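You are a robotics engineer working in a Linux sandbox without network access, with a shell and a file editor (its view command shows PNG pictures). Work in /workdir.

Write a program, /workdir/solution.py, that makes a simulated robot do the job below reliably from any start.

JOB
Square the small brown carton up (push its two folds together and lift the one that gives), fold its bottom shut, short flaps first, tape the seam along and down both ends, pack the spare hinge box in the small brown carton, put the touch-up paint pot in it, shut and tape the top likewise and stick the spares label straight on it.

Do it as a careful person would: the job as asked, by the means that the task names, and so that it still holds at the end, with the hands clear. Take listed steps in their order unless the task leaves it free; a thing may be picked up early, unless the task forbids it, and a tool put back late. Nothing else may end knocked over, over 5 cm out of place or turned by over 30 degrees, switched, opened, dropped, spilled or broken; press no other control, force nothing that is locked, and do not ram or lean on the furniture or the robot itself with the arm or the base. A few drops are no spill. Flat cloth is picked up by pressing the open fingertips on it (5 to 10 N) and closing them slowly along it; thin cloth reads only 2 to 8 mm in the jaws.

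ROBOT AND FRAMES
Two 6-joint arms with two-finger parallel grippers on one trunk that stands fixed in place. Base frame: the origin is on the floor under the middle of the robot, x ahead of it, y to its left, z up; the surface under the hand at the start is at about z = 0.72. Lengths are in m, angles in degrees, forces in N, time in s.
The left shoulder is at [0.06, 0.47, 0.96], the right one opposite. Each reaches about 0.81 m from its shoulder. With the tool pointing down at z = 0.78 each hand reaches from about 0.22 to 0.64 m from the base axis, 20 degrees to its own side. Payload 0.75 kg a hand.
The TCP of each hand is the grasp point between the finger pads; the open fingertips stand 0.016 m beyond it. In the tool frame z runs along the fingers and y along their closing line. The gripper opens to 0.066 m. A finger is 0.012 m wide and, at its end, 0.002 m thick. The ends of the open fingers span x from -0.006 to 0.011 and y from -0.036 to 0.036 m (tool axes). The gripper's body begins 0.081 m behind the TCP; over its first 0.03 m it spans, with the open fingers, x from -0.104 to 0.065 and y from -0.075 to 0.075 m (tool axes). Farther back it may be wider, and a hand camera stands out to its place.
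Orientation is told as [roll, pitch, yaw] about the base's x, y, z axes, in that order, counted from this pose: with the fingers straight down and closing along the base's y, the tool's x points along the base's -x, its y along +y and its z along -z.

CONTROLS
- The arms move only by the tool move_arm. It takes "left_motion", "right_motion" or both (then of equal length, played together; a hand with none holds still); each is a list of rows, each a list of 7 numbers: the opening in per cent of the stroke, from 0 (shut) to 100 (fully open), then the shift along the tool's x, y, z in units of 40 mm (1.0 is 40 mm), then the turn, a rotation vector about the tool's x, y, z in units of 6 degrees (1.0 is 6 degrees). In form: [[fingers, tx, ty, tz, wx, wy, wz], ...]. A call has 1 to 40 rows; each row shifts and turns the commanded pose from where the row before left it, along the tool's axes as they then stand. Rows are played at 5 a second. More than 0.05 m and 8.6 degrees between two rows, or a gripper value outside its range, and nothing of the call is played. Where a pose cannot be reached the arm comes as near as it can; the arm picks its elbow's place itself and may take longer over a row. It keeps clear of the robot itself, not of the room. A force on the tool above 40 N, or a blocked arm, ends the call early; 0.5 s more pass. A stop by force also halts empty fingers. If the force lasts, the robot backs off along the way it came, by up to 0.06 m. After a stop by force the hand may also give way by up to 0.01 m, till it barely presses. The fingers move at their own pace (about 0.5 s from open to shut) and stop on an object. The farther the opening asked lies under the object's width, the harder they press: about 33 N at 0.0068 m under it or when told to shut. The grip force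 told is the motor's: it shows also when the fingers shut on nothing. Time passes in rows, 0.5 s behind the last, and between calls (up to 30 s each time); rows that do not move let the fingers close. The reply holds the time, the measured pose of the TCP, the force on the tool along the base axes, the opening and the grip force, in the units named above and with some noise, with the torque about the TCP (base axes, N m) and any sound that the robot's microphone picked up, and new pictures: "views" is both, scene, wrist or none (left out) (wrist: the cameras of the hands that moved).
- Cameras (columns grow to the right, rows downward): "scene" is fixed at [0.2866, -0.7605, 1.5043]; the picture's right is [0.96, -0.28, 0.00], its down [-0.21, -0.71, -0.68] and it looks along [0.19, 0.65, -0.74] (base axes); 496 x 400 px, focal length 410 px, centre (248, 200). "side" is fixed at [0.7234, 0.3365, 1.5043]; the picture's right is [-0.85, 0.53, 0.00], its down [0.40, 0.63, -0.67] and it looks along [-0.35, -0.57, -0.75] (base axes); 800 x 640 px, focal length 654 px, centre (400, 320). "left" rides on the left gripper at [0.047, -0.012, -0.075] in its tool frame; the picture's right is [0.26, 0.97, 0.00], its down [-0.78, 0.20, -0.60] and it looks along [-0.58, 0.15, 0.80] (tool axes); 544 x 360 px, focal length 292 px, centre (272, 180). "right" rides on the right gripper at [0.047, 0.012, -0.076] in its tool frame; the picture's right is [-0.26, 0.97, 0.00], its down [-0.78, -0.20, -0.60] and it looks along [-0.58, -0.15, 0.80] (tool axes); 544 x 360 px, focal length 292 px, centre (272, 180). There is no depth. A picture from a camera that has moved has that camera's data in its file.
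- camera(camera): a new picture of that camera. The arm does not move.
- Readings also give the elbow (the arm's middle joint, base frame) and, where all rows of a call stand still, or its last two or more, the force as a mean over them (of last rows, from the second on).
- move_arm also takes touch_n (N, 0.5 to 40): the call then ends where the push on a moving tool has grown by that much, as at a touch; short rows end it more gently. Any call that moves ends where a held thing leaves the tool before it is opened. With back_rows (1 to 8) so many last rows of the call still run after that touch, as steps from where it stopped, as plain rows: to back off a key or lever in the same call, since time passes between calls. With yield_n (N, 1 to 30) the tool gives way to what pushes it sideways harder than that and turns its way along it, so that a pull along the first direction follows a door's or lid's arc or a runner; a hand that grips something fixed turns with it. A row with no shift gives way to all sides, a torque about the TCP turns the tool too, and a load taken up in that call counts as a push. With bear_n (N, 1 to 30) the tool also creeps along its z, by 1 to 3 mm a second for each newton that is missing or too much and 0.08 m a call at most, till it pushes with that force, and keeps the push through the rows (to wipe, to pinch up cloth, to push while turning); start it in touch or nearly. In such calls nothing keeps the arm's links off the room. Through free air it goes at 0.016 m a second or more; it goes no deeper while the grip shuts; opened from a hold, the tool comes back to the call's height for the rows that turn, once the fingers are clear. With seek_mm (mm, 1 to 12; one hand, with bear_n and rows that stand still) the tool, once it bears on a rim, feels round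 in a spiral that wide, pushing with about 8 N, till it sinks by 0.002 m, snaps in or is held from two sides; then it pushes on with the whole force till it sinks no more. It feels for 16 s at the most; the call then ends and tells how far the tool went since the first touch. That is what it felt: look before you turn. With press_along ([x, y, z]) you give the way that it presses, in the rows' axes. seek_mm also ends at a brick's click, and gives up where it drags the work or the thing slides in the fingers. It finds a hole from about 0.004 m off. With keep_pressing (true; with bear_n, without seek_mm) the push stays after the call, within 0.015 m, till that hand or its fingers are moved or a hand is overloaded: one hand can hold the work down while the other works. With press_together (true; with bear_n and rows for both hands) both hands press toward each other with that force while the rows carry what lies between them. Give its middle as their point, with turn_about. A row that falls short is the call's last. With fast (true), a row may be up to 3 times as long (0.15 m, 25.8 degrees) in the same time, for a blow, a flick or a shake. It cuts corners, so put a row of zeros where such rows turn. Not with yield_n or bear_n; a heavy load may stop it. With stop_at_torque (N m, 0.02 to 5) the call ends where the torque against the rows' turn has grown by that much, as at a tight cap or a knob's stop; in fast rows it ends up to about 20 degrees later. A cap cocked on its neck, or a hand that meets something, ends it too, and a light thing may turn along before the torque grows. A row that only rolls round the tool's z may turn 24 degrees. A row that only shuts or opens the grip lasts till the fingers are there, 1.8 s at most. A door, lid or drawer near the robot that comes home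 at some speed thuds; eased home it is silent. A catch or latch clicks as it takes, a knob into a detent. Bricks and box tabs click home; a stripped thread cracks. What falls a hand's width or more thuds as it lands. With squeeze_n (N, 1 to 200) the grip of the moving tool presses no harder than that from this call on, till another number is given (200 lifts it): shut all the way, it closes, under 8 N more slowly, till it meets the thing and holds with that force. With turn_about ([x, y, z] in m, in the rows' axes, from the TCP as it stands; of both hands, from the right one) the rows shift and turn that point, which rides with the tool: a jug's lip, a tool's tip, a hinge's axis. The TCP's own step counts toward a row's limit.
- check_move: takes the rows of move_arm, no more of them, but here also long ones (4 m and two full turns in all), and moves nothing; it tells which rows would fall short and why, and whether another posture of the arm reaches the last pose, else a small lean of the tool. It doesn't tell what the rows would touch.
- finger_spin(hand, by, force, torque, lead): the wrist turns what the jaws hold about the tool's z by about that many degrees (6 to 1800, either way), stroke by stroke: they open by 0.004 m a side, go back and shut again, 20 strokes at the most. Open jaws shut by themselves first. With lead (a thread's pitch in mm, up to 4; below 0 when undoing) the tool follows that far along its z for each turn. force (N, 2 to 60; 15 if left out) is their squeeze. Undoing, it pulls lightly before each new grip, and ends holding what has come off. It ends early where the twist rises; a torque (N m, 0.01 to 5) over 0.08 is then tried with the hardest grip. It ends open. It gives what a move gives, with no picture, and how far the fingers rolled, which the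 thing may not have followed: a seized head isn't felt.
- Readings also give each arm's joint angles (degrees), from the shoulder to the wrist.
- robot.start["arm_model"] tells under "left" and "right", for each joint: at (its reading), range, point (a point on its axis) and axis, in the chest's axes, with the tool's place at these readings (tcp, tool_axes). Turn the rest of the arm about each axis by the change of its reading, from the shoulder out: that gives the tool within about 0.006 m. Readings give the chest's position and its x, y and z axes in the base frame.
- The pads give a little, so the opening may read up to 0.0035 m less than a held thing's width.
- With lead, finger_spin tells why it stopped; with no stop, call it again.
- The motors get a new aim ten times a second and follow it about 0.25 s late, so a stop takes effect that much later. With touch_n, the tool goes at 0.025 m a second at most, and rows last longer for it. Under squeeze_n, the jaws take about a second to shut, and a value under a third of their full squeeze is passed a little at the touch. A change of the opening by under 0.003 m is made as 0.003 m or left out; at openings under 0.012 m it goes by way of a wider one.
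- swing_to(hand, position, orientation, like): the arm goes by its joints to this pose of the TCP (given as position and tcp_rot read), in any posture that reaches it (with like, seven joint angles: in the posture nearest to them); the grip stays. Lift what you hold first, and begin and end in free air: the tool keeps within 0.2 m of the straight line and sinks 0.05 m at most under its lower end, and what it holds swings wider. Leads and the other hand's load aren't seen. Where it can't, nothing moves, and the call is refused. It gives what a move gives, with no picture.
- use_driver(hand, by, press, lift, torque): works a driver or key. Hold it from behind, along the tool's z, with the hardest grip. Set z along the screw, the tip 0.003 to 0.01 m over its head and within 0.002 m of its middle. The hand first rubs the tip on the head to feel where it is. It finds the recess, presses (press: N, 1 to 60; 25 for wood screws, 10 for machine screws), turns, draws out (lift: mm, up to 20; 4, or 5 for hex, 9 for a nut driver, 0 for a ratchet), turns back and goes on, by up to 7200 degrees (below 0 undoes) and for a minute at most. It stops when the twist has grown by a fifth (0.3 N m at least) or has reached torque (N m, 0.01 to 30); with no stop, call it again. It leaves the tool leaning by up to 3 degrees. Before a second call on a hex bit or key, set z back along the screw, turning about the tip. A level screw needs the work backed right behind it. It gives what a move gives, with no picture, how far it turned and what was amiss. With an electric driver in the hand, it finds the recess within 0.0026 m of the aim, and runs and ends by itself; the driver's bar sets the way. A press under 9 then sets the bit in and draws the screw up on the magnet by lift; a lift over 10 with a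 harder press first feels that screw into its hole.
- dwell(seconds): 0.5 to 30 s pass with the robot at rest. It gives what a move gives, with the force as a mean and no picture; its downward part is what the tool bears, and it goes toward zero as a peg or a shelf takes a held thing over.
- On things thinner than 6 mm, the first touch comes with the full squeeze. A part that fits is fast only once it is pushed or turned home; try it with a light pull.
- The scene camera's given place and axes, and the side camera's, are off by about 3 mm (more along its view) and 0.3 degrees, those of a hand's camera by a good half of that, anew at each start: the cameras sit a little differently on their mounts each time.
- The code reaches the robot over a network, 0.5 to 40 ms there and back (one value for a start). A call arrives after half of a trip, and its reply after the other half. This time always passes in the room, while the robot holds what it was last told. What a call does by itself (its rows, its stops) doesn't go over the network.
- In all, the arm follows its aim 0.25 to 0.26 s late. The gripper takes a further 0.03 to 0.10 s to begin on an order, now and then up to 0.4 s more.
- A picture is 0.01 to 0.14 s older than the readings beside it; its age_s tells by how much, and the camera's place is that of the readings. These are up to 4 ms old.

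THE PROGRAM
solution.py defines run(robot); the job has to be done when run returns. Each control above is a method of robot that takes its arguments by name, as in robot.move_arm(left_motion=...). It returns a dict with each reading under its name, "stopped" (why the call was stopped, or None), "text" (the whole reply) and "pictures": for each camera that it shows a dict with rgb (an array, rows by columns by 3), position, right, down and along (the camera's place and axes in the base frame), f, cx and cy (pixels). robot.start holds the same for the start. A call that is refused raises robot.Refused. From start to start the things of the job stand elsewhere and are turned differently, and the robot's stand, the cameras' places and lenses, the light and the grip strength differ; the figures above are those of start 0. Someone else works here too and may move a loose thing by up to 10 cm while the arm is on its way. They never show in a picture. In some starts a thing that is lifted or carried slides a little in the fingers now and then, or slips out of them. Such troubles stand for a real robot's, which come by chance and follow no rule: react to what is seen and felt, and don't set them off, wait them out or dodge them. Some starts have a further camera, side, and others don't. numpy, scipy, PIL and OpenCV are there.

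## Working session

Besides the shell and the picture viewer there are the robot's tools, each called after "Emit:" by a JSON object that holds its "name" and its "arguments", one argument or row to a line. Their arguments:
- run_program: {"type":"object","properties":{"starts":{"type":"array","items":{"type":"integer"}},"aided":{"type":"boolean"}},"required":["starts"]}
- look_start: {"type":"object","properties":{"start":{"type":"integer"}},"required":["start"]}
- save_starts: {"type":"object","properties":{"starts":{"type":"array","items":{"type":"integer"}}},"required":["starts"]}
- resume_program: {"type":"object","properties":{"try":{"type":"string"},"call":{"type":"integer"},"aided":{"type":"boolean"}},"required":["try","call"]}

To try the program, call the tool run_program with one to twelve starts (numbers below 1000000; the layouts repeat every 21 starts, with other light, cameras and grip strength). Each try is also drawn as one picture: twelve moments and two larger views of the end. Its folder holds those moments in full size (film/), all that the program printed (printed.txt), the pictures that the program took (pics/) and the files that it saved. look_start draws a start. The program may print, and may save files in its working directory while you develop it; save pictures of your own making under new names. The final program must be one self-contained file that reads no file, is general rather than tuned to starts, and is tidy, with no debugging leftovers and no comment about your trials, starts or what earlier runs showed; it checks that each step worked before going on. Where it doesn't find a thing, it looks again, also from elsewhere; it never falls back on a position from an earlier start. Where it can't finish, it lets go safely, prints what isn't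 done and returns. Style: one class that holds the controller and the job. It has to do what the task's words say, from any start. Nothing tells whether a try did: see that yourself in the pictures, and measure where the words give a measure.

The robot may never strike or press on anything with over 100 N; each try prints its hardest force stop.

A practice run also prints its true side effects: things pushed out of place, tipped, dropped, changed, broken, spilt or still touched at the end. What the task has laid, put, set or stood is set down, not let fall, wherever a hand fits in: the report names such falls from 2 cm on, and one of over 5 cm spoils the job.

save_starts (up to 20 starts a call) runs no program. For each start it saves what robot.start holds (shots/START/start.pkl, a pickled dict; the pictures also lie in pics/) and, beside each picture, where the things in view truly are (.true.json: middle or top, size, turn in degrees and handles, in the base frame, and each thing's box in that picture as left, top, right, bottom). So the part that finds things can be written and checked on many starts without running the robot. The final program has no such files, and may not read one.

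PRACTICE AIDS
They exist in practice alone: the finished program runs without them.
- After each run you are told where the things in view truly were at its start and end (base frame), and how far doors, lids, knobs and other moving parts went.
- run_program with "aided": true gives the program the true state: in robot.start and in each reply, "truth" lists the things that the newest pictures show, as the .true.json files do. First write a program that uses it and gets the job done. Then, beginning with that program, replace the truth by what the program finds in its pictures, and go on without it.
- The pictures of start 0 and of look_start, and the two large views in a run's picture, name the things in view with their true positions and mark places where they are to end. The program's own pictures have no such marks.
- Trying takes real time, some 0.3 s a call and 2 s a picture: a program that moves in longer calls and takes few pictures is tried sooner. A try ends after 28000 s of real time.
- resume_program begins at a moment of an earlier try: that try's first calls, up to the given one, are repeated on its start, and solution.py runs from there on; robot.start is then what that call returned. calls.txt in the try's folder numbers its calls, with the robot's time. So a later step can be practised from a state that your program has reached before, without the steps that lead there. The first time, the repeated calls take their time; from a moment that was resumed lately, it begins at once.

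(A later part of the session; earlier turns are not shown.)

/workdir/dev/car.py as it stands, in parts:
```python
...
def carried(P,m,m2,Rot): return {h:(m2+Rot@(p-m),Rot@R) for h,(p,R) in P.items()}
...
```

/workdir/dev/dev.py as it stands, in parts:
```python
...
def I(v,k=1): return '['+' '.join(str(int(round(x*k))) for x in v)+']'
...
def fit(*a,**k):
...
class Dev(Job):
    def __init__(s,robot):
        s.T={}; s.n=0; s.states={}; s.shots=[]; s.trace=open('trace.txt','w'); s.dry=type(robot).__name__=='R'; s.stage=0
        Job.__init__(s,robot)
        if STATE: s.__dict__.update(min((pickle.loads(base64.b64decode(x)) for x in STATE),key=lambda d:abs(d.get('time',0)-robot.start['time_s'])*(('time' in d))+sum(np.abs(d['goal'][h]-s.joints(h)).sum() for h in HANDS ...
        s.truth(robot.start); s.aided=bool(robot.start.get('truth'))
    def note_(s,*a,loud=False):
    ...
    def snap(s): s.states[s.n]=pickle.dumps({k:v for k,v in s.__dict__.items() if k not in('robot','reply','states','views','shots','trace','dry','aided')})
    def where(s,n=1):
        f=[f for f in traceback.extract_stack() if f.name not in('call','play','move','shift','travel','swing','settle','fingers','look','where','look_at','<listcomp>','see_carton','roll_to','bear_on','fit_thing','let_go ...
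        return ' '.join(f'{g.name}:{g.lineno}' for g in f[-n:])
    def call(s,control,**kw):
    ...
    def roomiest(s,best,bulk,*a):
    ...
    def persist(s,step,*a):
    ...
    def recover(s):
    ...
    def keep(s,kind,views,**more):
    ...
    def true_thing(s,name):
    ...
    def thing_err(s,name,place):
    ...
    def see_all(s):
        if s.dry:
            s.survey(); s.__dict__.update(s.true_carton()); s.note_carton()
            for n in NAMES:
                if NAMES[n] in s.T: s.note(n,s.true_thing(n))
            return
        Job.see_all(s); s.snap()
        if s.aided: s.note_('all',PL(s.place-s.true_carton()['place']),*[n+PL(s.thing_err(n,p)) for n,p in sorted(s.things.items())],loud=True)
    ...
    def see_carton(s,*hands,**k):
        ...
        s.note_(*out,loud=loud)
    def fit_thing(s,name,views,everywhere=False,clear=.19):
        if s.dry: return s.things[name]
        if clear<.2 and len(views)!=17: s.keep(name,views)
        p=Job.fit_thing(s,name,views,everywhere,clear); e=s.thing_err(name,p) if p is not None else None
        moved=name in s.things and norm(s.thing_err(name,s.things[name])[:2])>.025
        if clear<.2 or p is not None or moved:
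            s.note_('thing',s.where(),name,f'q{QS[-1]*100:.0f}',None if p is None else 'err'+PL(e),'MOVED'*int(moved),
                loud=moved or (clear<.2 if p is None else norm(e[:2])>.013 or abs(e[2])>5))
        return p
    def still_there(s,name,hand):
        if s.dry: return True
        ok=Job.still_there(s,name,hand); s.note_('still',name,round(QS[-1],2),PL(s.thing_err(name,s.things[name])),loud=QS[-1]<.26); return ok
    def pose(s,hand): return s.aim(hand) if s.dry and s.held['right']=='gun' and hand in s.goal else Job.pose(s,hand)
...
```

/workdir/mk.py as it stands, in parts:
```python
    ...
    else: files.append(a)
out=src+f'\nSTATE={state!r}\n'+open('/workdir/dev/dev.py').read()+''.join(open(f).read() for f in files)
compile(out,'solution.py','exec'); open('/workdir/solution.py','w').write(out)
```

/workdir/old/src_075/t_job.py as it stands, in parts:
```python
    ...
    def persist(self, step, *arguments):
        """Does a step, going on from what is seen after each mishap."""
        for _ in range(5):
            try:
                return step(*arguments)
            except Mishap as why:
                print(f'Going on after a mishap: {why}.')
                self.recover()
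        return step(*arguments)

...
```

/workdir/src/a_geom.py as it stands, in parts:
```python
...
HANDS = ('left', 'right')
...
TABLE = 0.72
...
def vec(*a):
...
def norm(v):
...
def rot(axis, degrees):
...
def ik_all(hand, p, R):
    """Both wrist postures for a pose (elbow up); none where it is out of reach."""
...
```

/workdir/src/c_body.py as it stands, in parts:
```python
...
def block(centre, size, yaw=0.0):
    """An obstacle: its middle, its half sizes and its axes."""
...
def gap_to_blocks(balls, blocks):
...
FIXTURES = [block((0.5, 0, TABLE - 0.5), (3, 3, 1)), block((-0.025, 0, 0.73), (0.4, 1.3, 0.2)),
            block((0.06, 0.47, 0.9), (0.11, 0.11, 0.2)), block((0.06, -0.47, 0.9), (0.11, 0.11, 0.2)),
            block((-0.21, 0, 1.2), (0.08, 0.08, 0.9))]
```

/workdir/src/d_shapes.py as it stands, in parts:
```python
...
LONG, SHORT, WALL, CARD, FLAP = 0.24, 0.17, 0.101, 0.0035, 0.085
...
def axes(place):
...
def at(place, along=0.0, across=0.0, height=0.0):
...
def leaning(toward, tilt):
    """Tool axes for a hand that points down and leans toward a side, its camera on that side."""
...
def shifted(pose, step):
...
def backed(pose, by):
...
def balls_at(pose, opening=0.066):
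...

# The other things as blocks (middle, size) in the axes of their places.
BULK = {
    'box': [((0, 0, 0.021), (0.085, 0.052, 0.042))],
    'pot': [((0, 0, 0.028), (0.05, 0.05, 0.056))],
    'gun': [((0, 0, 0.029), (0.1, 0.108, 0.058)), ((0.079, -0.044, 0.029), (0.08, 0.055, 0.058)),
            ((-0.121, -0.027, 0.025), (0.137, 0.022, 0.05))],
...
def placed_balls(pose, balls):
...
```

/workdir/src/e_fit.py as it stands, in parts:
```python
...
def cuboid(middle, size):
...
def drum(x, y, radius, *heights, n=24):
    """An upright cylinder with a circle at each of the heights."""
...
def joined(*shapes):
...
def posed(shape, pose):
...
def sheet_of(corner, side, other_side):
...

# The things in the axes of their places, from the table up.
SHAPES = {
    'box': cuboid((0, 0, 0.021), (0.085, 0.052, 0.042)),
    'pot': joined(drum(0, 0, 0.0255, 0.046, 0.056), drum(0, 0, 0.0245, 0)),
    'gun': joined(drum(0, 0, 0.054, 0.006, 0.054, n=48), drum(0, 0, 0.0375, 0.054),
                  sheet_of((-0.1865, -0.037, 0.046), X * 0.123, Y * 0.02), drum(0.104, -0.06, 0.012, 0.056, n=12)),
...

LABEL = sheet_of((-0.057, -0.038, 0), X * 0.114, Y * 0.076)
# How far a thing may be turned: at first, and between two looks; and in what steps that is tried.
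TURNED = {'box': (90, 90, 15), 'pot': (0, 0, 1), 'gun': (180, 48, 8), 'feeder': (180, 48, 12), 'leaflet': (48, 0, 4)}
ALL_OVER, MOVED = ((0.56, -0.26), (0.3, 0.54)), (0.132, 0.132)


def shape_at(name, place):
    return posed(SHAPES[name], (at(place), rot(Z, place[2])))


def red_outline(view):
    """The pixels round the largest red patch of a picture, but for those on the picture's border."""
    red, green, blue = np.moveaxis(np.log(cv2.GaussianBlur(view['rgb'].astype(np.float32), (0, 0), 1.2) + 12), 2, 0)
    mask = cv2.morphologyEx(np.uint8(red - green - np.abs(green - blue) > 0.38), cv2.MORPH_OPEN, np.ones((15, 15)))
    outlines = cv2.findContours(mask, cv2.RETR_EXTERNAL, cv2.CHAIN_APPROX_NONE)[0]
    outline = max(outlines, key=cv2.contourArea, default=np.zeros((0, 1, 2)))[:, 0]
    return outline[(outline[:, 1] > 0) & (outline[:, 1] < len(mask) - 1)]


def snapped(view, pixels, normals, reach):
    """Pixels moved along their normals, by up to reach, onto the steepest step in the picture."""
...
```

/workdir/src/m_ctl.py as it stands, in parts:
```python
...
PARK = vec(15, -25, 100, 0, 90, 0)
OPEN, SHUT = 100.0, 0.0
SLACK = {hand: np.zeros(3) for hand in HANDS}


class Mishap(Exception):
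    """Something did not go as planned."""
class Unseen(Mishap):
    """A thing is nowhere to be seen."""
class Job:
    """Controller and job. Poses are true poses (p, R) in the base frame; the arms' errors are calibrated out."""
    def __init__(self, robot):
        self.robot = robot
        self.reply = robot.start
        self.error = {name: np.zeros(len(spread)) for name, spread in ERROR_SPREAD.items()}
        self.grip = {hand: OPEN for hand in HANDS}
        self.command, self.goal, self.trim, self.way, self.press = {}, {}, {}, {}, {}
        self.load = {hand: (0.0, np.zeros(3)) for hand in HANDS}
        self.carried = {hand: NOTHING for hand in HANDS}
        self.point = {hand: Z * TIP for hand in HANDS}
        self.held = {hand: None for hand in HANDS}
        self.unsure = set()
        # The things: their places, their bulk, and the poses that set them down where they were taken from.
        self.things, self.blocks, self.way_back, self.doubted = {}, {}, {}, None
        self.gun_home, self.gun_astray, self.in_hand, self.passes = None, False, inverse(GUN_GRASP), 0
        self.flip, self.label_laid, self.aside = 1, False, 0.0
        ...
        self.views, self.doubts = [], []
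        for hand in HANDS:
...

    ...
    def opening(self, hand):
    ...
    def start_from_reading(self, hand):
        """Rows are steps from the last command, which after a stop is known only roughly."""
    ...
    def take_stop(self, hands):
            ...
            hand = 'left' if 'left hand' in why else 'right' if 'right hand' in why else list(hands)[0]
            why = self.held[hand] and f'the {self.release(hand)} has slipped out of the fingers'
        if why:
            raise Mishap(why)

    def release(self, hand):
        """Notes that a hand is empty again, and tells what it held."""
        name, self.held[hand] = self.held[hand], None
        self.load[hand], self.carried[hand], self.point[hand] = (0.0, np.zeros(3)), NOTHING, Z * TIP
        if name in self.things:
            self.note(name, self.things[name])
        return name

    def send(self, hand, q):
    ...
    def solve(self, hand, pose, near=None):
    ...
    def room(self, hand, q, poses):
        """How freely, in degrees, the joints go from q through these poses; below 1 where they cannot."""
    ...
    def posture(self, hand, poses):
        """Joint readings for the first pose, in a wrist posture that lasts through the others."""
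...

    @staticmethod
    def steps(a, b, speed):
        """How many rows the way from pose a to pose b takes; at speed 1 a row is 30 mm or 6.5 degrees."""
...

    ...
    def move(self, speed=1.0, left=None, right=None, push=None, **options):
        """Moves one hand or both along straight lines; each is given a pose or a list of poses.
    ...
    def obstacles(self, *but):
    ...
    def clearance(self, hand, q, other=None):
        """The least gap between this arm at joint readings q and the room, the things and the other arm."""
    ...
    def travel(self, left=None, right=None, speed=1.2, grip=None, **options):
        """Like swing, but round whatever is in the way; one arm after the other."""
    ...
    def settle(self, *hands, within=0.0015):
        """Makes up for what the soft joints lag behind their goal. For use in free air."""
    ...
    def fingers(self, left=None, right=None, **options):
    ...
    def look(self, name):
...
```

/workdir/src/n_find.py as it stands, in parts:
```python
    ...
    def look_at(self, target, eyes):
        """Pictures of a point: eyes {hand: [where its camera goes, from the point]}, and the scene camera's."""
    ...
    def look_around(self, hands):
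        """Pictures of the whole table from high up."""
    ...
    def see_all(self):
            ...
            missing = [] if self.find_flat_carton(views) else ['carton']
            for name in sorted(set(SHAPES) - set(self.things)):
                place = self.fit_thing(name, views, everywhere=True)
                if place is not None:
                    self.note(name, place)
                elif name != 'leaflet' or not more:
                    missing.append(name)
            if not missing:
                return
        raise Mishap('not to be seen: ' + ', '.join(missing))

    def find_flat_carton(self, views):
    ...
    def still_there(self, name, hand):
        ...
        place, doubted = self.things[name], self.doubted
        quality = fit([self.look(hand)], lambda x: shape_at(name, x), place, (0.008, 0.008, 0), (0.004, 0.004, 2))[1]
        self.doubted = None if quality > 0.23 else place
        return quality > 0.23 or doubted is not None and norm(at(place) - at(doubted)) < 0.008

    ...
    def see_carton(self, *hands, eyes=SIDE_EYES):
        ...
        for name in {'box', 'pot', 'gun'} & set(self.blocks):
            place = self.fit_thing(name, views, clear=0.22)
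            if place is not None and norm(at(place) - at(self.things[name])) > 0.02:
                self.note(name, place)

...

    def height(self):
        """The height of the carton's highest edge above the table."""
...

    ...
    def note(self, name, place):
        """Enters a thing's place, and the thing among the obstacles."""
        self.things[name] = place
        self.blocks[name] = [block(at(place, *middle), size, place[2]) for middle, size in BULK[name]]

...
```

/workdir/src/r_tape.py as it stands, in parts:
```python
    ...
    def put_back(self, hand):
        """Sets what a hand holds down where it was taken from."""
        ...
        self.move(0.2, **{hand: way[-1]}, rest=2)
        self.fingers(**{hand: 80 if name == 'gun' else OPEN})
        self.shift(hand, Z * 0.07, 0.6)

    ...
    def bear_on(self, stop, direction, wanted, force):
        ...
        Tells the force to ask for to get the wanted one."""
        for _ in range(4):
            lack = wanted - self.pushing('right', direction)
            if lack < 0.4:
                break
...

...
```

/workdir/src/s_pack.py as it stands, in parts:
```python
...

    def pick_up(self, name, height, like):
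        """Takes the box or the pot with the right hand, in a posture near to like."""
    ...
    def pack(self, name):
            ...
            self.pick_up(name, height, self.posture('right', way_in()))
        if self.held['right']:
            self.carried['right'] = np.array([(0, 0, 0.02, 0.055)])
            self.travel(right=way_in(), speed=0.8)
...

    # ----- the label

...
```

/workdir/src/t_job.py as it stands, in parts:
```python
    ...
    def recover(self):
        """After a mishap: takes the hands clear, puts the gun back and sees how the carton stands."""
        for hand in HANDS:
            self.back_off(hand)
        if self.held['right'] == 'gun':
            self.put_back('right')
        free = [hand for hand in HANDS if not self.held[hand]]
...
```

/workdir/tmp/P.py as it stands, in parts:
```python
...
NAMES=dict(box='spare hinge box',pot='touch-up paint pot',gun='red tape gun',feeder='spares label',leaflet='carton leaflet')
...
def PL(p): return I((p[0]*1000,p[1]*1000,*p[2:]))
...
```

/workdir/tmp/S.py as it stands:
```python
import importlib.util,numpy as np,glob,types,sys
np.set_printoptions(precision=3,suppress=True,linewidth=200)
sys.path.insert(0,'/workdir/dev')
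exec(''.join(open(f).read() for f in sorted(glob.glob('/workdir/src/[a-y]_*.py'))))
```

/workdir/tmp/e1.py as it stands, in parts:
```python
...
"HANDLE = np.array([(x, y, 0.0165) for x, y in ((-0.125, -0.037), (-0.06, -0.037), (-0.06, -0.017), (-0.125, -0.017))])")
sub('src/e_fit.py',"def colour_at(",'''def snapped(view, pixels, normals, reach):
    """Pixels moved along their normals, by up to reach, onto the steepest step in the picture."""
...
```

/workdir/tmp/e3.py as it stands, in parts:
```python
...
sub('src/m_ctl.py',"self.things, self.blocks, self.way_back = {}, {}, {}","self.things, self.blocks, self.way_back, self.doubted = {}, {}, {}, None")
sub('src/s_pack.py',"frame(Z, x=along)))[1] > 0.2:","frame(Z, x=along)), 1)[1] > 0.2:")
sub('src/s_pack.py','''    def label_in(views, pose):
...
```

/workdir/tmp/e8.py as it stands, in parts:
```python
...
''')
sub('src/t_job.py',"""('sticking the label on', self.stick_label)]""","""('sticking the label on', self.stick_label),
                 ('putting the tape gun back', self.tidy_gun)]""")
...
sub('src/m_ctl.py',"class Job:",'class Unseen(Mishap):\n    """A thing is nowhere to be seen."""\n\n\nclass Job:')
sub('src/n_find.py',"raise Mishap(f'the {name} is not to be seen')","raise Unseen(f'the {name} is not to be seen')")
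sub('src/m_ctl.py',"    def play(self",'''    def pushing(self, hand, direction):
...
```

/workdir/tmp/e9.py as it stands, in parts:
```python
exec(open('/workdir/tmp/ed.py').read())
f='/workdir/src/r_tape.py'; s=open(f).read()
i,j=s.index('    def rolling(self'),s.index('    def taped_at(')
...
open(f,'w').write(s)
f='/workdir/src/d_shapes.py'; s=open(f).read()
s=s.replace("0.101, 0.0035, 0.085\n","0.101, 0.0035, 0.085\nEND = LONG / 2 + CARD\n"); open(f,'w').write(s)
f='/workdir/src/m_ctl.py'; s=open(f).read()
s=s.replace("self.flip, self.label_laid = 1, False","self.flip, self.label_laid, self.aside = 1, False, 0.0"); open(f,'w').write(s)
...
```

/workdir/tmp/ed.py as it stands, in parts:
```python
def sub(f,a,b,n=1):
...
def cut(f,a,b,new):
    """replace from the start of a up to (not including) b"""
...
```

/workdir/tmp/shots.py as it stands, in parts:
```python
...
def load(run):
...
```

View /workdir/tmp/m.png

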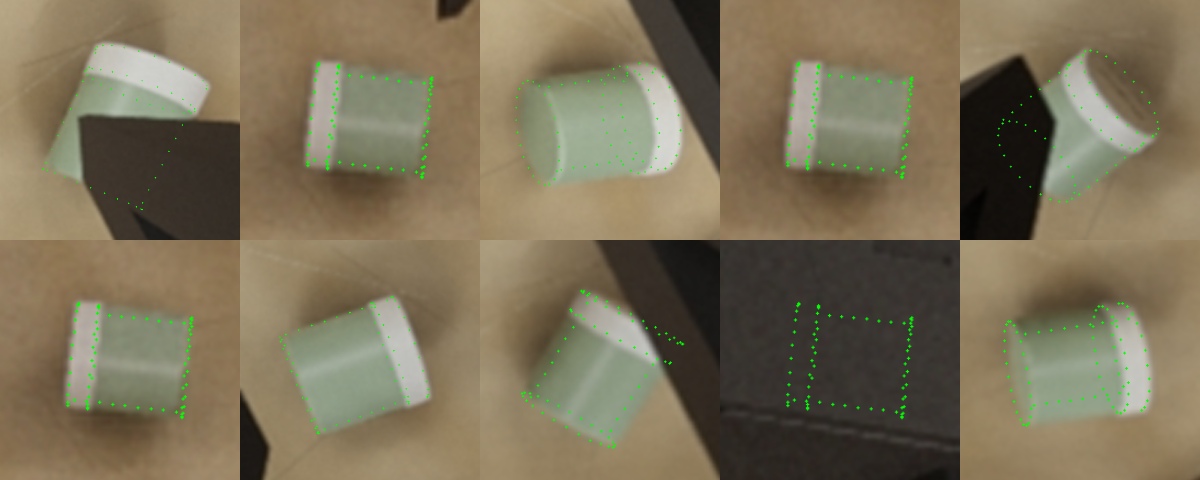

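```bash
cd /workdir && cat > tmp/t26.py <<'E'
exec(open('/workdir/tmp/P.py').read())
def P(x): return joined(drum(0,0,x[0],x[2],x[3]),drum(0,0,x[1],0))
def mk(x,low=0,side=True):
    e,p=posed(P(x),(vec(-x[3]/2,0,x[0]-.0005),rot(Y,90)))
    e=e[e[:,:,2].mean(1)>low]
    if side: e=np.vstack([e,[((-0.028,y,0.025),(0.028,y,0.025)) for y in (-.025,.025)]])
    return e,p
L=[s for s in load('078_start0') if s['kind']=='pot']
U=[L[0]]+[[s for s in load(r) if s['kind']=='pot'][0] for r in ['078_start6','079_start8','079_start9','079_start13']]
def q(s,sh,h,sp):
    t=s['T'][NAMES['pot']]
    return fit(s['views'],lambda p:posed(sh,(at(p),rot(Z,p[2]))),(*t['centre'][:2],h),(.012,.012,sp),(.012,.012,10))[1]
x0=vec(.0255,.0245,.046,.056)
for k,vals in enumerate([(.0245,.025,.0255,.026,.0265),(.0235,.024,.0245,.025),(.042,.043,.044,.045,.046),(.054,.055,.056,.057)]):
    r=[]
    for v in vals:
        x=x0.copy(); x[k]=v; r.append((np.mean([q(s,P(x),0,0) for s in U]),np.mean([q(s,mk(x),156,10) for s in L[1:3]]),v))
    print([f'{v}: {a:.2f} {b:.2f}' for a,b,v in r]); x0[k]=max(r,key=lambda r:r[0]+r[1])[2]
print(x0)
for s in L[1:5]:
    t=s['T'][NAMES['pot']]; out=[]
    for k,sh in dict(a=mk(x0),b=mk(x0,.012),c=mk(x0,0,False)).items():
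        g=(t['centre'][0]+.03,t['centre'][1]-.04,0); sp=(*MOVED,180)
        if len(s['views'])>4: g=(*ALL_OVER[0],0); sp=(*ALL_OVER[1],180)
        x,qq=fit(s['views'],lambda p:posed(sh,(at(p),rot(Z,p[2]))),g,sp,(.012,.012,20))
        out+=[k,PL(x-vec(*t['centre'][:2],0)),f'{qq:.2f}']
    print(s['n'],len(s['views']),*out)
E
python3 tmp/t26.py
```

```text
['0.0245: 0.24 0.20', '0.025: 0.28 0.20', '0.0255: 0.31 0.18', '0.026: 0.33 0.19', '0.0265: 0.33 0.19']
['0.0235: 0.34 0.20', '0.024: 0.33 0.19', '0.0245: 0.33 0.19', '0.025: 0.33 0.18']
['0.042: 0.35 0.27', '0.043: 0.35 0.28', '0.044: 0.35 0.25', '0.045: 0.34 0.22', '0.046: 0.34 0.20']
['0.054: 0.37 0.23', '0.055: 0.36 0.26', '0.056: 0.35 0.28', '0.057: 0.33 0.27']
[0.026 0.024 0.043 0.056]
357 3 a [4 -1 154] 0.27 b [4 -1 157] 0.29 c [4 -1 154] 0.30
372 12 a [4 -1 154] 0.26 b [215 175 78] 0.17 c [203 -54 21] 0.10
386 3 a [4 -1 157] 0.26 b [4 0 157] 0.28 c [4 1 157] 0.32
401 12 a [4 1 157] 0.26 b [215 175 78] 0.17 c [203 -54 21] 0.11
```

```bash
cd /workdir && cat > tmp/e10.py <<'E'
exec(open('/workdir/tmp/ed.py').read())
sub('src/d_shapes.py','''# The other things as blocks (middle, size) in the axes of their places.
BULK = {
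    'box': [((0, 0, 0.021), (0.085, 0.052, 0.042))],
    'pot': [((0, 0, 0.028), (0.05, 0.05, 0.056))],
''','''# The ways in which the contents may come to rest, and their sizes then. The fingers close on the second.
SIZES = {'box': (0.085, 0.052, 0.042), 'box on its side': (0.085, 0.042, 0.052), 'box on its end': (0.042, 0.052, 0.085),
         'pot': (0.05, 0.051, 0.056), 'pot on its side': (0.056, 0.05, 0.052)}
# The things as blocks (middle, size) in the axes of their places.
BULK = {
    **{lie: [((0, 0, size[2] / 2), size)] for lie, size in SIZES.items()},
''')
sub('src/e_fit.py','''# The things in the axes of their places, from the table up.
SHAPES = {
    'box': cuboid((0, 0, 0.021), (0.085, 0.052, 0.042)),
    'pot': joined(drum(0, 0, 0.0255, 0.046, 0.056), drum(0, 0, 0.0245, 0)),
''','''# The things in the axes of their places, from the table up. The pot on its side heads toward its lid.
POT = joined(drum(0, 0, 0.026, 0.043, 0.056), drum(0, 0, 0.024, 0))
POT_FLANKS = np.array([[(0, y, 0), (0, y, 0.056)] for y in (-0.025, 0.025)]), np.zeros((0, 3, 3))
SHAPES = {
    **{lie: cuboid(*BULK[lie][0]) for lie in SIZES if lie.startswith('box')},
    'pot': POT,
    'pot on its side': posed(joined(POT, POT_FLANKS), (vec(-0.028, 0, 0.0255), rot(Y, 90))),
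''')
cut('src/e_fit.py',"\n\nLABEL = sheet_of",'def red_outline','''LABEL = sheet_of((-0.057, -0.038, 0), X * 0.114, Y * 0.076)
THINGS = ('box', 'pot', 'gun', 'feeder', 'leaflet')
# How far a thing may be turned: at first, and between two looks; and in what steps that is tried.
TURNED = {'box': (90, 90, 15), 'box on its side': (90, 90, 15), 'box on its end': (90, 90, 15), 'pot': (0, 0, 1),
          'pot on its side': (180, 180, 20), 'gun': (180, 48, 8), 'feeder': (180, 48, 12), 'leaflet': (48, 0, 4)}
ALL_OVER, MOVED = ((0.56, -0.26), (0.3, 0.54)), (0.132, 0.132)


def shape_at(lie, place):
    return posed(SHAPES[lie], (at(place), rot(Z, place[2])))


def fit_thing(lie, views, near=None):
    """Where a thing shows best in some pictures, near a place or anywhere on the table, and how well."""
    first, later, step = TURNED[lie]
    guess, spans = ((*ALL_OVER[0], -90), (*ALL_OVER[1], first)) if near is None else (near, (*MOVED, later))
    return fit(views, lambda place: shape_at(lie, place), guess, spans, (0.012, 0.012, step))


''')
sub('src/n_find.py','''            for name in sorted(set(SHAPES) - set(self.things)):
                place = self.fit_thing(name, views, everywhere=True)
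                if place is not None:
''','''            for name in [name for name in THINGS if name not in self.things]:
                place, quality = fit_thing(name, views)
                if quality > CLEAR:
''')
sub('src/n_find.py','''            if not missing:
                return
''','''            if not missing:
                self.spare_place = self.things['box']
                return
''')
cut('src/n_find.py','    def fit_thing(','    def still_there(','''    def pick_out(self, name, views, near):
        """Notes where and how a thing lies if it shows in some pictures, and tells whether it does."""
        fits = {lie: fit_thing(lie, views, near) for lie in SHAPES if lie.startswith(name)}
        lie = max(fits, key=lambda lie: fits[lie][1] * (1.1 if lie == name else 1))
        if fits[lie][1] > CLEAR:
            self.lie[name] = lie
            self.note(name, fits[lie][0])
        return fits[lie][1] > CLEAR

    def shows_inside(self, name):
        """Looks into the open carton for the box or the pot."""
        views = self.look_at(at(self.place, height=0.03), dict(right=[vec(-0.09, 0, 0.33), vec(0.05, 0, 0.33)]))
        return self.pick_out(name, [view for view in views if view['name'] == 'right'], self.place)

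    def find(self, name, hand):
        """Looks for a thing from above where it was last seen, failing that in the carton and all over the table."""
        near, side = self.things[name], 1 if hand == 'left' else -1
        views = self.look_at(at(near, height=0.03), {hand: [vec(-0.1, 0, 0.3), vec(-0.02, side * 0.16, 0.27)]})
        if not (self.pick_out(name, views, near) or name in SIZES and self.shows_inside(name)
                or self.pick_out(name, views + self.look_around([hand]), None)):
            raise Unseen(f'the {name} is not to be seen')
        return self.things[name]

''')
sub('src/n_find.py',"        quality = fit([self.look(hand)], lambda x: shape_at(name, x), place, (0.008, 0.008, 0), (0.004, 0.004, 2))[1]\n",
"""        quality = fit([self.look(hand)], lambda x: shape_at(self.lie[name], x), place, (0.008, 0.008, 0), (0.004, 0.004, 2))[1]
""")
sub('src/n_find.py','''            place = self.fit_thing(name, views, clear=0.22)
            if place is not None and norm''','''            place, quality = fit_thing(self.lie[name], views, self.things[name])
            if quality > 0.22 and norm''')
sub('src/n_find.py',"for middle, size in BULK[name]]","for middle, size in BULK[self.lie[name]]]")
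sub('src/n_find.py','''    def height(self):''','''    def is_inside(self, place):
        return (np.abs(rot(Z, -self.place[2]) @ (at(place) - at(self.place))) < (LONG / 2, SHORT / 2, 1)).all()

    def height(self):''')
sub('src/m_ctl.py',"OPEN, SHUT = 100.0, 0.0\n","OPEN, SHUT = 100.0, 0.0\n# How well a shape has to fit the pictures for the thing to count as seen.\nCLEAR = 0.19\n")
sub('src/m_ctl.py',"        self.gun_home, self.gun_astray","        self.lie, self.packed, self.spare_place = {name: name for name in THINGS}, set(), None\n        self.gun_home, self.gun_astray")
sub('src/m_ctl.py',"""            why = self.held[hand] and f'the {self.release(hand)} has slipped out of the fingers'
""","""            why = self.held[hand] and self.lose(hand)
""")
sub('src/m_ctl.py','''    def release(self, hand):
        """Notes that a hand is empty again, and tells what it held."""
''','''    def lose(self, hand):
        """Notes that a thing has fallen from a hand, and puts that into words."""
        name = self.held[hand]
        if name in self.things:
            self.things[name] = vec(*placed_balls(self.pose(hand), self.carried[hand])[0, :2], self.things[name][2])
        self.release(hand)
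        return f'the {name} has slipped out of the fingers'

    def release(self, hand):
        """Notes that a hand is empty again."""
''')
sub('src/m_ctl.py','''            self.note(name, self.things[name])
        return name
''','''            self.note(name, self.things[name])
''')
sub('src/m_ctl.py','''    @staticmethod
    def steps(''','''    def best_way(self, hand, ways, blocks, like):
        """Of some (merit, poses), the one that the arm follows most freely and clear of some blocks, in a posture
        near to like. Tells the joint readings at its start, too."""
        choices = []
        for merit, way in ways:
            gap = min(gap_to_blocks(balls_at(pose), blocks) for pose in way)
            for q in ik_all(hand, *way[0]):
                freedom = min(self.room(hand, q, way[1:]), 12) - np.abs(q - like)[3:].max() / 100
                choices.append((merit + freedom + 600 * min(gap, 0.01) + 200 * min(self.clearance(hand, q), 0.02), q, way))
        if not choices:
            raise Mishap(f'the {hand} hand cannot reach the work')
        _, q, way = max(choices, key=lambda choice: choice[0])
        return self.solve(hand, way[0], q), way

    @staticmethod
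    def steps(''')
cut('src/s_pack.py','    def pick_up(','    # ----- the label','''    def carton_sides(self):
        """The open carton's walls and flaps as blocks."""
        height = self.height()
        return [block(at(self.place, x * LONG / 2, y * SHORT / 2, height / 2), (LONG * abs(y), SHORT * abs(x), height),
                      self.place[2]) for x, y in ((1, 0), (-1, 0), (0, 1), (0, -1))]

    def grasp_height(self, name):
        top = SIZES[self.lie[name]][2]
        return {'pot': top - 0.006, 'pot on its side': top / 2 + 0.003}.get(self.lie[name], top - 0.003)

    def grasp(self, name, ways, like):
        """Takes the box or the pot by the best of some ways, whose middle pose is the grasp. Tells that pose."""
        blocks = FIXTURES + self.obstacles('carton', name) + self.carton_sides()
        q, way = self.best_way('right', ways, blocks, like)
        middle = len(way) // 2
        self.travel(right=q, grip=dict(right=OPEN), rest=2)
        if not self.is_inside(self.things[name]) and not self.still_there(name, 'right'):
            raise Mishap(f'the {name} has been moved')
        self.move(0.5, right=way[1:middle + 1])
        if self.pose('right')[0][2] > way[middle][0][2] + 0.009:
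            raise Mishap('the fingers have come down on something')
        self.settle('right')
        self.fingers(right=SHUT, squeeze_n=15)
        if abs(self.opening('right') - SIZES[self.lie[name]][1] + 0.001) > 0.005:
            raise Mishap(f'the fingers have missed the {name}')
        self.held['right'], self.way_back[name] = name, way[middle:][::-1]
        self.carried['right'] = np.array([(0, 0, 0.02, 0.055)])
        del self.blocks[name]
        self.move(0.6, right=way[middle + 1:])
        return way[middle]

    def set_right(self, name):
        """Takes a thing that has fallen into the carton or on its side, and sets it down in the open. The pot is
        stood up if the hand can lean far enough toward its lid."""
        place, inside, lying = self.things[name], self.is_inside(self.things[name]), self.lie[name] == 'pot on its side'
        (a, b), ways = axes(self.place if self.lie[name] == 'pot' else place), []
        point = at(place, height=self.grasp_height(name) + 0.006 * inside)
        inward = (at(self.place) - at(place)) * inside
        for toward, tilt in itertools.product((a, -a, b, -b) if self.lie[name] == 'pot' else (a, -a), (-45, -35, 0, 12, 24, 35, 45)):
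            R = leaning(toward, tilt)
            down = [(point + inward * share + Z * up, R) for share, up in ((0.6, 0.2 if inside else 0.1), (0, 0.08))]
            ways.append((6 * (lying and R[:, 2] @ a < -0.5), down + [(point, R)] + down[::-1]))
        R = self.grasp(name, ways, self.goal['right'])[1]
        rise = 90 if lying and R[:, 2] @ a < -0.5 else 0
        spot = self.roomiest(self.spare_place, lambda p: [np.array([(*at(p, height=0.03), 0.06)])], (-0.03, 0, 0.03), (0, 0.03, 0.06), (0,))
        point = at(spot, height=0.03 if rise else self.grasp_height(name) + 0.001)
        ways = [(0, [(point + Z * up, rot(Z, turn) @ rot(b, -rise) @ R) for up in (0.08, 0)]) for turn in range(0, 360, 30)]
        self.way_back[name] = self.best_way('right', ways, FIXTURES + self.obstacles(), self.goal['right'])[1]
        self.things[name] = spot
        self.put_back('right')

    def pack(self, name):
        """Sets the box down on the right of the carton's floor, or the pot on the left: there the short
        flaps pass them."""
        for _ in range(0 if name in self.packed else 4):
            place = self.find(name, 'right')
            if not self.is_inside(place) and self.lie[name] != 'pot on its side':
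                self.put_in(name, place)
                break
            self.set_right(name)
        if name not in self.packed:
            raise Mishap(f'the {name} cannot be set right')
        if not self.shows_inside(name):
            self.doubts.append(f'the {name} does not show in the carton')
        self.blocks.pop(name, None)
        self.see_carton(*HANDS)

    def put_in(self, name, place):
        side, height = -1 if name == 'box' else 1, self.grasp_height(name)
        steps = (zip((0.005, 0.015, 0.036, 0.038), (10, 17, 28, 28)) if name == 'box'
                 else zip((0.015, 0.02, 0.042, 0.044), (28,) * 4))
        way_in = [(at(self.place, 0, side * across, height + up), leaning(-axes(self.place)[1] * side, tilt))
                  for (across, tilt), up in zip(steps, (0.22, 0.165, 0.09, 0.006))]
        headings = (place[2], place[2] + 180) if name == 'box' else (90, -90, 45, 135, -45, -135, 180)
        ways = []
        for toward, (tilt, above) in itertools.product(headings, ((28, 28), (23, 15), (33, 45))):
            grasp, over = ((at(place, height=height + up), leaning(rot(Z, toward) @ X, lean))
                           for up, lean in ((0, tilt), (0.1, above)))
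            ways.append((-abs(tilt - 28) / 2, [backed(shifted((grasp[0], over[1]), Z * 0.02), 0.08), grasp, over]))
        self.grasp(name, ways, self.posture('right', way_in))
        self.travel(right=way_in, speed=0.8)
        self.settle('right')
        self.move(0.4, right=way_in[1:])
        if self.opening('right') < 0.035:
            raise Mishap(self.lose('right'))
        self.release('right')
        self.packed.add(name)
        del self.blocks[name]
        self.fingers(right=OPEN, squeeze_n=200)
        self.move(0.6, right=way_in[2::-1])

''')
sub('src/t_job.py','''        if self.held['right'] == 'gun':
            self.put_back('right')''','''        if self.held['right']:
            self.put_back('right')''')
sub('src/t_job.py',"takes the hands clear, puts the gun back and","takes the hands clear, empties the right one and")
sub('src/t_job.py',"for _ in range(4):\n            try:\n                return step","for _ in range(5):\n            try:\n                return step")
sub('src/r_tape.py',"        self.fingers(**{hand: 80 if name == 'gun' else OPEN})","        self.fingers(**{hand: 80 if name == 'gun' else OPEN}, squeeze_n=200)")
# dev
cut('dev/dev.py','    def fit_thing(s,','    def still_there(','''    def pick_out(s,name,views,near):
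        if s.dry: return True
        s.keep(name,views); FT.clear(); ok=Job.pick_out(s,name,views,near); e=s.thing_err(name,s.things[name]); t=s.T.get(NAMES[name],{})
        s.note_('thing',s.where(2),s.lie[name],len(views),*FT,'err'+PL(e),f"t{t.get('tilt')}",loud=not ok or s.lie[name]!=name or s.aided and (norm(e[:2])>.013 or abs(e[2])>5)); s.snap()
        return ok
''')
sub('dev/dev.py',"SO=[]\n","""SO=[]; FT=[]; _fit_thing=fit_thing
def fit_thing(lie,views,near=None):
    if not views or DRY: return near,0
    r=_fit_thing(lie,views,near); FT.append(f'{r[1]*100:.0f}'); return r
DRY=[]
""")
sub('dev/dev.py',"s.stage=0\n","s.stage=0; DRY.extend([1]*s.dry)\n")
sub('dev/dev.py',"                if NAMES[n] in s.T: s.note(n,s.true_thing(n))\n","                if NAMES[n] in s.T: s.note(n,s.true_thing(n))\n            s.spare_place=s.things['box']\n")
sub('dev/dev.py',"'fit_thing',","'pick_out',")
E
python3 tmp/e10.py && cat dry.py | head -60 && ./mk.py dev/x.py && time ./dry.py 0 | tail -3
```

```text
#!/usr/bin/env python3
"""dry.py [start] : run solution.py against a kinematic stand-in (no physics) to catch reach errors"""
import sys,pickle,base64,os,numpy as np,importlib.util,glob,json
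from scipy.spatial.transform import Rotation
sp=importlib.util.spec_from_file_location('sol','/workdir/solution.py'); S=importlib.util.module_from_spec(sp); sp.loader.exec_module(S)
os.chdir('/workdir/tmp')
class R:
    class Refused(Exception): pass
    def __init__(s):
        i=int(sys.argv[1]) if len(sys.argv)>1 else 10
        st=pickle.load(open(f'/workdir/shots/{i}/start.pkl','rb')); s.pics=st['pictures']; s.g={}
        s.q={h:np.delete(np.array(st[h+'_joint angles']),2) for h in S.HANDS}
        T={}
        if getattr(S,'STATE',None):
            d=pickle.loads(base64.b64decode(S.STATE)); s.q={h:d['goal'][h].copy() for h in S.HANDS}; s.cmd=dict(d['command'])
        else:
            s.cmd={h:S.fk(h,s.q[h]) for h in S.HANDS}
            for f in glob.glob(f'/workdir/shots/{i}/pics/*.true.json'):
                for t in json.load(open(f))['things']: T[t['name']]=t
            if 'small brown carton' not in T:
                w=T['small brown carton left wall']; ax=-np.array(w['axis']); p=np.array(w['centre'])-.035*np.cross([0,0,1],ax)
                T['small brown carton']=dict(name='small brown carton',centre=list(p),yaw=S.heading(ax)-90,tilt=0)
            T.setdefault('red tape gun',dict(name='red tape gun',centre=[.47,-.58,.749],yaw=0))
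            T.setdefault('carton leaflet',dict(name='carton leaflet',centre=[.68,-.2,.85],yaw=-90))
        s.T=list(T.values()); s.t=0; s.start=s.reply(); s.start['pictures']=s.pics
    def reply(s):
        r=dict(stopped=None,text='time_s: 0',truth=s.T,pictures={},time_s=s.t)
        for h in S.HANDS:
            p,Rm=S.fk(h,s.q[h]); r[h+'_position']=list(p); r[h+'_tcp_rot']=list(Rotation.from_matrix(Rm@S.DOWN).as_euler('xyz',degrees=True))
            r[h+'_joint angles']=list(np.insert(s.q[h],2,0)); r[h+'_opening']=s.g.get(h,.02); r[h+'_wrist_force']=[0,0,0]; r[h+'_torque']=[0,0,0]
        return r
    def move_arm(s,**k):
        for h in S.HANDS:
            for row in k.get(h+'_motion') or []:
                p,Rm=s.cmd[h]; s.cmd[h]=p,Rm=p+Rm@np.array(row[1:4])*.04,Rm@S.rotvec(np.radians(np.array(row[4:])*6))
                c=S.ik_all(h,p,Rm)
                if c: s.q[h]=min(c,key=lambda q:np.abs(q-s.q[h]).sum())-S.joint_torques(h,s.q[h],S.Z*6,-S.Z*.14)/S.STIFFNESS
        s.t+=.5+.2*max(len(k.get(h+'_motion') or []) for h in S.HANDS)
        for h in S.HANDS:
            if k.get(h+'_motion'):
                import traceback; names=[f.name for f in traceback.extract_stack()]
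                s.g[h]=max(k[h+'_motion'][-1][0]*.00066,.0217 if 'take_gun' in names else .052 if 'pack' in names else .003)
        return s.reply()
    def swing_to(s,hand,position,orientation,like):
        s.q[hand]=np.delete(np.array(like),2); s.cmd[hand]=S.fk(hand,s.q[hand]); s.t+=2; print('swing_to',hand,s.q[hand].round()); return s.reply()
    def camera(s,camera): r=s.reply(); r['pictures']={camera:s.pics[camera]}; return r
    def dwell(s,seconds): return s.reply()
S.run(R())
swing_to right [-10.   3. 143. -27. -18.   4.]
swing_to right [  4.  -1. 135. -38.  18.  47.]
The carton is packed, taped and labelled.
real	0m18.097s
user	0m18.071s
sys	0m0.236s
```

```bash
cd /workdir && cat > dev/x2.py <<'E'
PLAN=[]
def grasp(c,name,ways,like):
    pose=Job.grasp(c,name,ways,like)
    if PLAN and 'put_in' in c.where(2):
        kind,*k=PLAN.pop(0); side=-1 if name=='box' else 1; h=c.grasp_height(name)
        if kind=='in':
            up,across,along=k
            way=[(at(c.place,along,side*a,h+u),leaning(-axes(c.place)[1]*side,t)) for a,t,u in ((.005,15,.22),(across,22,up))]
            c.travel(right=way); c.move(.5,right=way[1])
        else:
            x,y,z,turn,axis,by=k; R=pose[1]
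            ways=[(-abs(t)/30,[(vec(x,y,TABLE+z+u),rot(Z,turn+t)@rot(np.cross(R[:,1],Z) if axis=='x' else R[:,1],by)@R) for u in (.08,0)]) for t in range(-180,180,30)]
            q,way=c.best_way('right',ways,FIXTURES+c.obstacles(),c.goal['right']); c.travel(right=q); c.move(.5,right=way[1])
        why=c.lose('right'); c.fingers(right=OPEN,squeeze_n=200); c.call('dwell',seconds=1); c.look('scene'); c.look('right')
        t=c.T[NAMES[name]]; c.note_('DROP',kind,k,I(t['centre'],1000),t['yaw'],t['tilt'],loud=True)
        raise Mishap(why)
    return pose
Dev.grasp=grasp
def experiment(c):
    c.spare_place=c.things['box']
    for name,plan in (('box',[('in',.12,.02,0),('t',.45,-.36,.09,0,'x',65)]),('pot',[('t',.48,-.33,.08,0,'y',70),('in',.13,.025,.01),('t',.5,-.36,.1,100,'y',70)])):
        PLAN[:]=plan; c.persist(c.pack,name); t=c.T[NAMES[name]]; print('PACKED',I(rot(Z,-c.place[2])@(vec(*t['centre'])-at(c.place)),1000),t['tilt'],c.doubts)
E
grep -n "STEP pack" runs/079_start9/trace.txt; ./mk.py dev/x2.py @079_start9:$(grep "STEP pack box" runs/079_start9/trace.txt | cut -d' ' -f1 | tr -d '#')
```

```text
309:#296 STEP pack box t=571
328:#317 STEP pack pot t=611
/workdir/runs/079_start9
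```

Emit:
{"name": "resume_program", "arguments": {
  "try": "079_start9",
  "call": 296,
  "aided": true
}}

```text
start 9: the program ran to its end; ended at 1107 s after 315 calls; force stops 1, the hardest at 40 N; side effects: spare hinges was dropped, not set down; spare paint was dropped, not set down; spare hinge box was let fall 11 cm into its place; touch-up paint pot was let fall 12 cm into its place; picture: runs/082_start9/film.png
truly, at the start (base frame, m): small brown carton middle [0.439, -0.066, 0.722], turned -78.0 degrees; spare hinge box middle [0.505, -0.4, 0.741], turned 66.0 degrees; small brown carton inside top [0.396, -0.076, 0.808], turned -78.0 degrees; touch-up paint pot middle [0.596, -0.422, 0.748], turned -95.0 degrees; spares label middle [0.545, 0.156, 0.795], turned -77.0 degrees; small brown carton back bottom flap middle [0.384, -0.252, 0.732], turned to 0.0 degrees (shut 90.0, open 0.0); small brown carton left bottom flap middle [0.344, -0.051, 0.729], turned to 0.0 degrees (shut 90.0, open 0.0); small brown carton right bottom flap middle [0.396, -0.286, 0.725], turned to -0.0 degrees (shut 90.0, open 0.0); small brown carton left wall middle [0.432, -0.032, 0.729], turned to 2.0 degrees (shut 90.0, open 0.0); small brown carton back wall middle [0.476, -0.232, 0.732], turned to 178.0 degrees (shut 90.0, open 0.0); small brown carton front bottom flap middle [0.348, -0.086, 0.722], turned to 0.0 degrees (shut 90.0, open 0.0); small brown carton right wall middle [0.483, -0.267, 0.725], turned to 2.0 degrees (shut 90.0, open 0.0); small brown carton left top flap middle [0.52, -0.013, 0.729], turned to 0.0 degrees (shut 90.0, open 0.0); small brown carton front top flap middle [0.531, -0.046, 0.722], turned to 0.0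 degrees (shut 90.0, open 0.0); small brown carton back top flap middle [0.567, -0.212, 0.732], turned to 0.0 degrees (shut 90.0, open 0.0); small brown carton right top flap middle [0.571, -0.247, 0.725], turned to -0.0 degrees (shut 90.0, open 0.0)
truly, at the end (base frame, m): small brown carton middle [0.358, -0.155, 0.772], turned 175.0 degrees; spare hinge box middle [0.355, -0.107, 0.745], turned -96.0 degrees; small brown carton inside top [0.365, -0.069, 0.728], turned 175.0 degrees; touch-up paint pot middle [0.374, -0.014, 0.749], turned 179.0 degrees; spares label middle [0.545, 0.156, 0.795], turned -77.0 degrees; orange t-shirt middle [0.427, -0.747, 0.764], its own corners (two of the hem, then the upper outer ends) [[0.333, -0.755, 0.723], [0.437, -0.729, 0.722], [0.346, -0.876, 0.732], [0.358, -0.688, 0.721]], the middle of its top edge [0.537, -0.779, 0.725], 12% lying open; small brown carton back top flap middle [0.367, 0.019, 0.866], turned to -1.5 degrees (shut 90.0, open 0.0); red tape gun middle [0.472, -0.553, 0.749], turned -2.0 degrees; small brown carton right top flap middle [0.241, -0.059, 0.862], turned to -0.0 degrees (shut 90.0, open 0.0); small brown carton back wall middle [0.367, 0.018, 0.772], turned to 91.9 degrees (shut 90.0, open 0.0); small brown carton left top flap middle [0.484, -0.078, 0.862], turned to 0.0 degrees (shut 90.0, open 0.0); small brown carton front top flap middle [0.358, -0.155, 0.866], turned to -0.1 degrees (shut 90.0, open 0.0); small brown carton right wall middle [0.241, -0.059, 0.772], turned to 88.1 degrees (shut 90.0, open 0.0); small brown carton back bottom flap middle [0.363, -0.025, 0.722], turned to 90.3 degrees (shut 90.0, open 0.0); small brown carton right bottom flap middle [0.284, -0.061,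 0.73], turned to 95.6 degrees (shut 90.0, open 0.0)
truly, parts that move: small brown carton back bottom flap turns from 90 (shut) to 0 (open) degrees: 0 at the start, -0.5 to 90.6 on the way, 90.3 at the end; small brown carton left bottom flap turns from 90 (shut) to 0 (open) degrees: 0 at the start, 0 to 170.8 on the way, 100.1 at the end; small brown carton right bottom flap turns from 90 (shut) to 0 (open) degrees: -0 at the start, -0 to 168.6 on the way, 95.6 at the end; small brown carton left wall turns from 90 (shut) to 0 (open) degrees: 2 at the start, 2 to 135 on the way, 88.1 at the end; small brown carton back wall turns from 90 (shut) to 0 (open) degrees: 178 at the start, 45 to 178 on the way, 91.9 at the end; small brown carton front bottom flap turns from 90 (shut) to 0 (open) degrees: 0 at the start, -0.4 to 90.7 on the way, 90.3 at the end; small brown carton right wall turns from 90 (shut) to 0 (open) degrees: 2 at the start, 2 to 135 on the way, 88.1 at the end; small brown carton left top flap turns from 90 (shut) to 0 (open) degrees: 0 at the start, 0 to 0 on the way, 0 at the end
ipped out of the fingers.
#317 RECOVER ['pack:2056', 'put_in:2078', 'grasp:2428'] C[356 -171 772] 175 t90 w88
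#368 DROP t [0.45, -0.36, 0.09, 0, 'x', 65] [487 -364 741] -97.0 0
Going on after a mishap: the box has slipped out of the fingers.
#368 RECOVER ['pack:2056', 'put_in:2078', 'grasp:2428'] C[356 -171 772] 175 t90 w88
PACKED [-1 -39 25] 0 []
#427 DROP t [0.48, -0.33, 0.08, 0, 'y', 70] [477 -330 746] -46.0 89
Going on after a mishap: the pot has slipped out of the fingers.
#427 RECOVER ['pack:2056', 'put_in:2078', 'grasp:2428'] C[356 -171 772] 175 t90 w88
#442 thing pack:2054 find:1255 pot on its side 3 6 22 err[-1 -1 0] t89
#470 TEXT grasp:2426 heard: thud
#473 DROP in [0.13, 0.025, 0.01] [371 -28 749] 179.0 89
Going on after a mishap: the pot has slipped out of the fingers.
#473 RECOVER ['pack:2056', 'put_in:2078', 'grasp:2428'] C[356 -170 772] 176 t90 w88
#489 thing pack:2054 find:1255 pot 2 5 12 err[-3 -22 0] t89
#496 thing find:1255 shows_inside:1249 pot on its side 2 7 26 err[1 0 0] t89
#498 STOP grasp:2017 stopped in row 15 (right hand): the force on the tool passed its limit at 40 N (the readin
Going on after a mishap: stopped in row 15 (right hand): the force on the tool passed its limit at 40 N (the readings are from after the stop); the commanded pose is now the measured one.
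#498 RECOVER ['pack:2058', 'set_right:2041', 'grasp:2415', 'grasp:2017', 'move:987', 'play:2304', 'play:970', 'take_stop:811'] C[357 -161 796] 176 t98 w88
#517 thing pack:2054 find:1255 pot on its side 2 7 4 err[-2 -14 0] t89
#524 thing find:1255 shows_inside:1249 pot on its side 2 6 14 err[-2 -14 0] t89
#539 thing pack:2054 find:1256 pot on its side 11 8 10 err[-2 -14 0] t89
Going on after a mishap: the pot is not to be seen.
#539 RECOVER ['pack:2054', 'find:1257'] C[358 -155 772] 175 t90 w88
#553 thing pack:2054 find:1255 pot on its side 2 8 4 err[-2 -14 0] t89
#560 thing find:1255 shows_inside:1249 pot on its side 2 9 14 err[-2 -14 0] t89
#575 thing pack:2054 find:1256 pot on its side 11 8 10 err[-2 -14 0] t89
Going on after a mishap: the pot is not to be seen.
#575 RECOVER ['pack:2054', 'find:1257'] C[358 -155 772] 175 t90 w88
#589 thing pack:2054 find:1255 pot on its side 2 7 5 err[-2 -14 0] t89
#596 thing find:1255 shows_inside:1249 pot on its side 2 8 14 err[-2 -14 0] t89
#611 thing pack:2054 find:1256 pot on its side 11 8 11 err[-2 -14 0] t89
ERROR ['experiment:2434', 'persist:2310', 'persist:2212', 'pack:2054', 'find:1257'] Unseen('the pot is not to be seen')
```

```bash
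cd /workdir && python3 tmp/tr.py 082_start9 496 499; cat > dev/x3.py <<'E'
def experiment(c):
    c.spare_place=c.things['box'] if 'box' in c.things else vec(.418,-.448,0)
    c.carried['right']=np.array([(0,0,.02,.055)])
    for h in HANDS: c.start_from_reading(h)
    c.lose('right'); Job.recover(c)
    name='pot'; c.persist(c.pack,name); t=c.T[NAMES[name]]; print('PACKED',I(rot(Z,-c.place[2])@(vec(*t['centre'])-at(c.place)),1000),t['tilt'],c.doubts)
E
./mk.py dev/x3.py @078_start0:342
```

```text
#496 thing find:1255 shows_inside:1249 pot on its side 2 7 26 err[1 0 0] t89
#497 grasp:2014 R[2 0 -1][-8 -11 -3] [360 -82 -4][0 0 -1 0]
#498 STOP grasp:2017 stopped in row 15 (right hand): the force on the tool passed its limit at 40 N (the readin
#498 grasp:2017 C[357 -161 796] 176 t98 w88 R[9 21 64][-1 -1 5] [360 -75 -4][0 0 6 0]
#498 RECOVER ['pack:2058', 'set_right:2041', 'grasp:2415', 'grasp:2017', 'move:987', 'play:2304', 'play:970', 'take_stop:811']
#499 stay:993 C[357 -161 795] 176 t98 w88 L[0 0 2][-1 1 -4] [360 -75 -4][0 0 5 0]
/workdir/runs/078_start0
```

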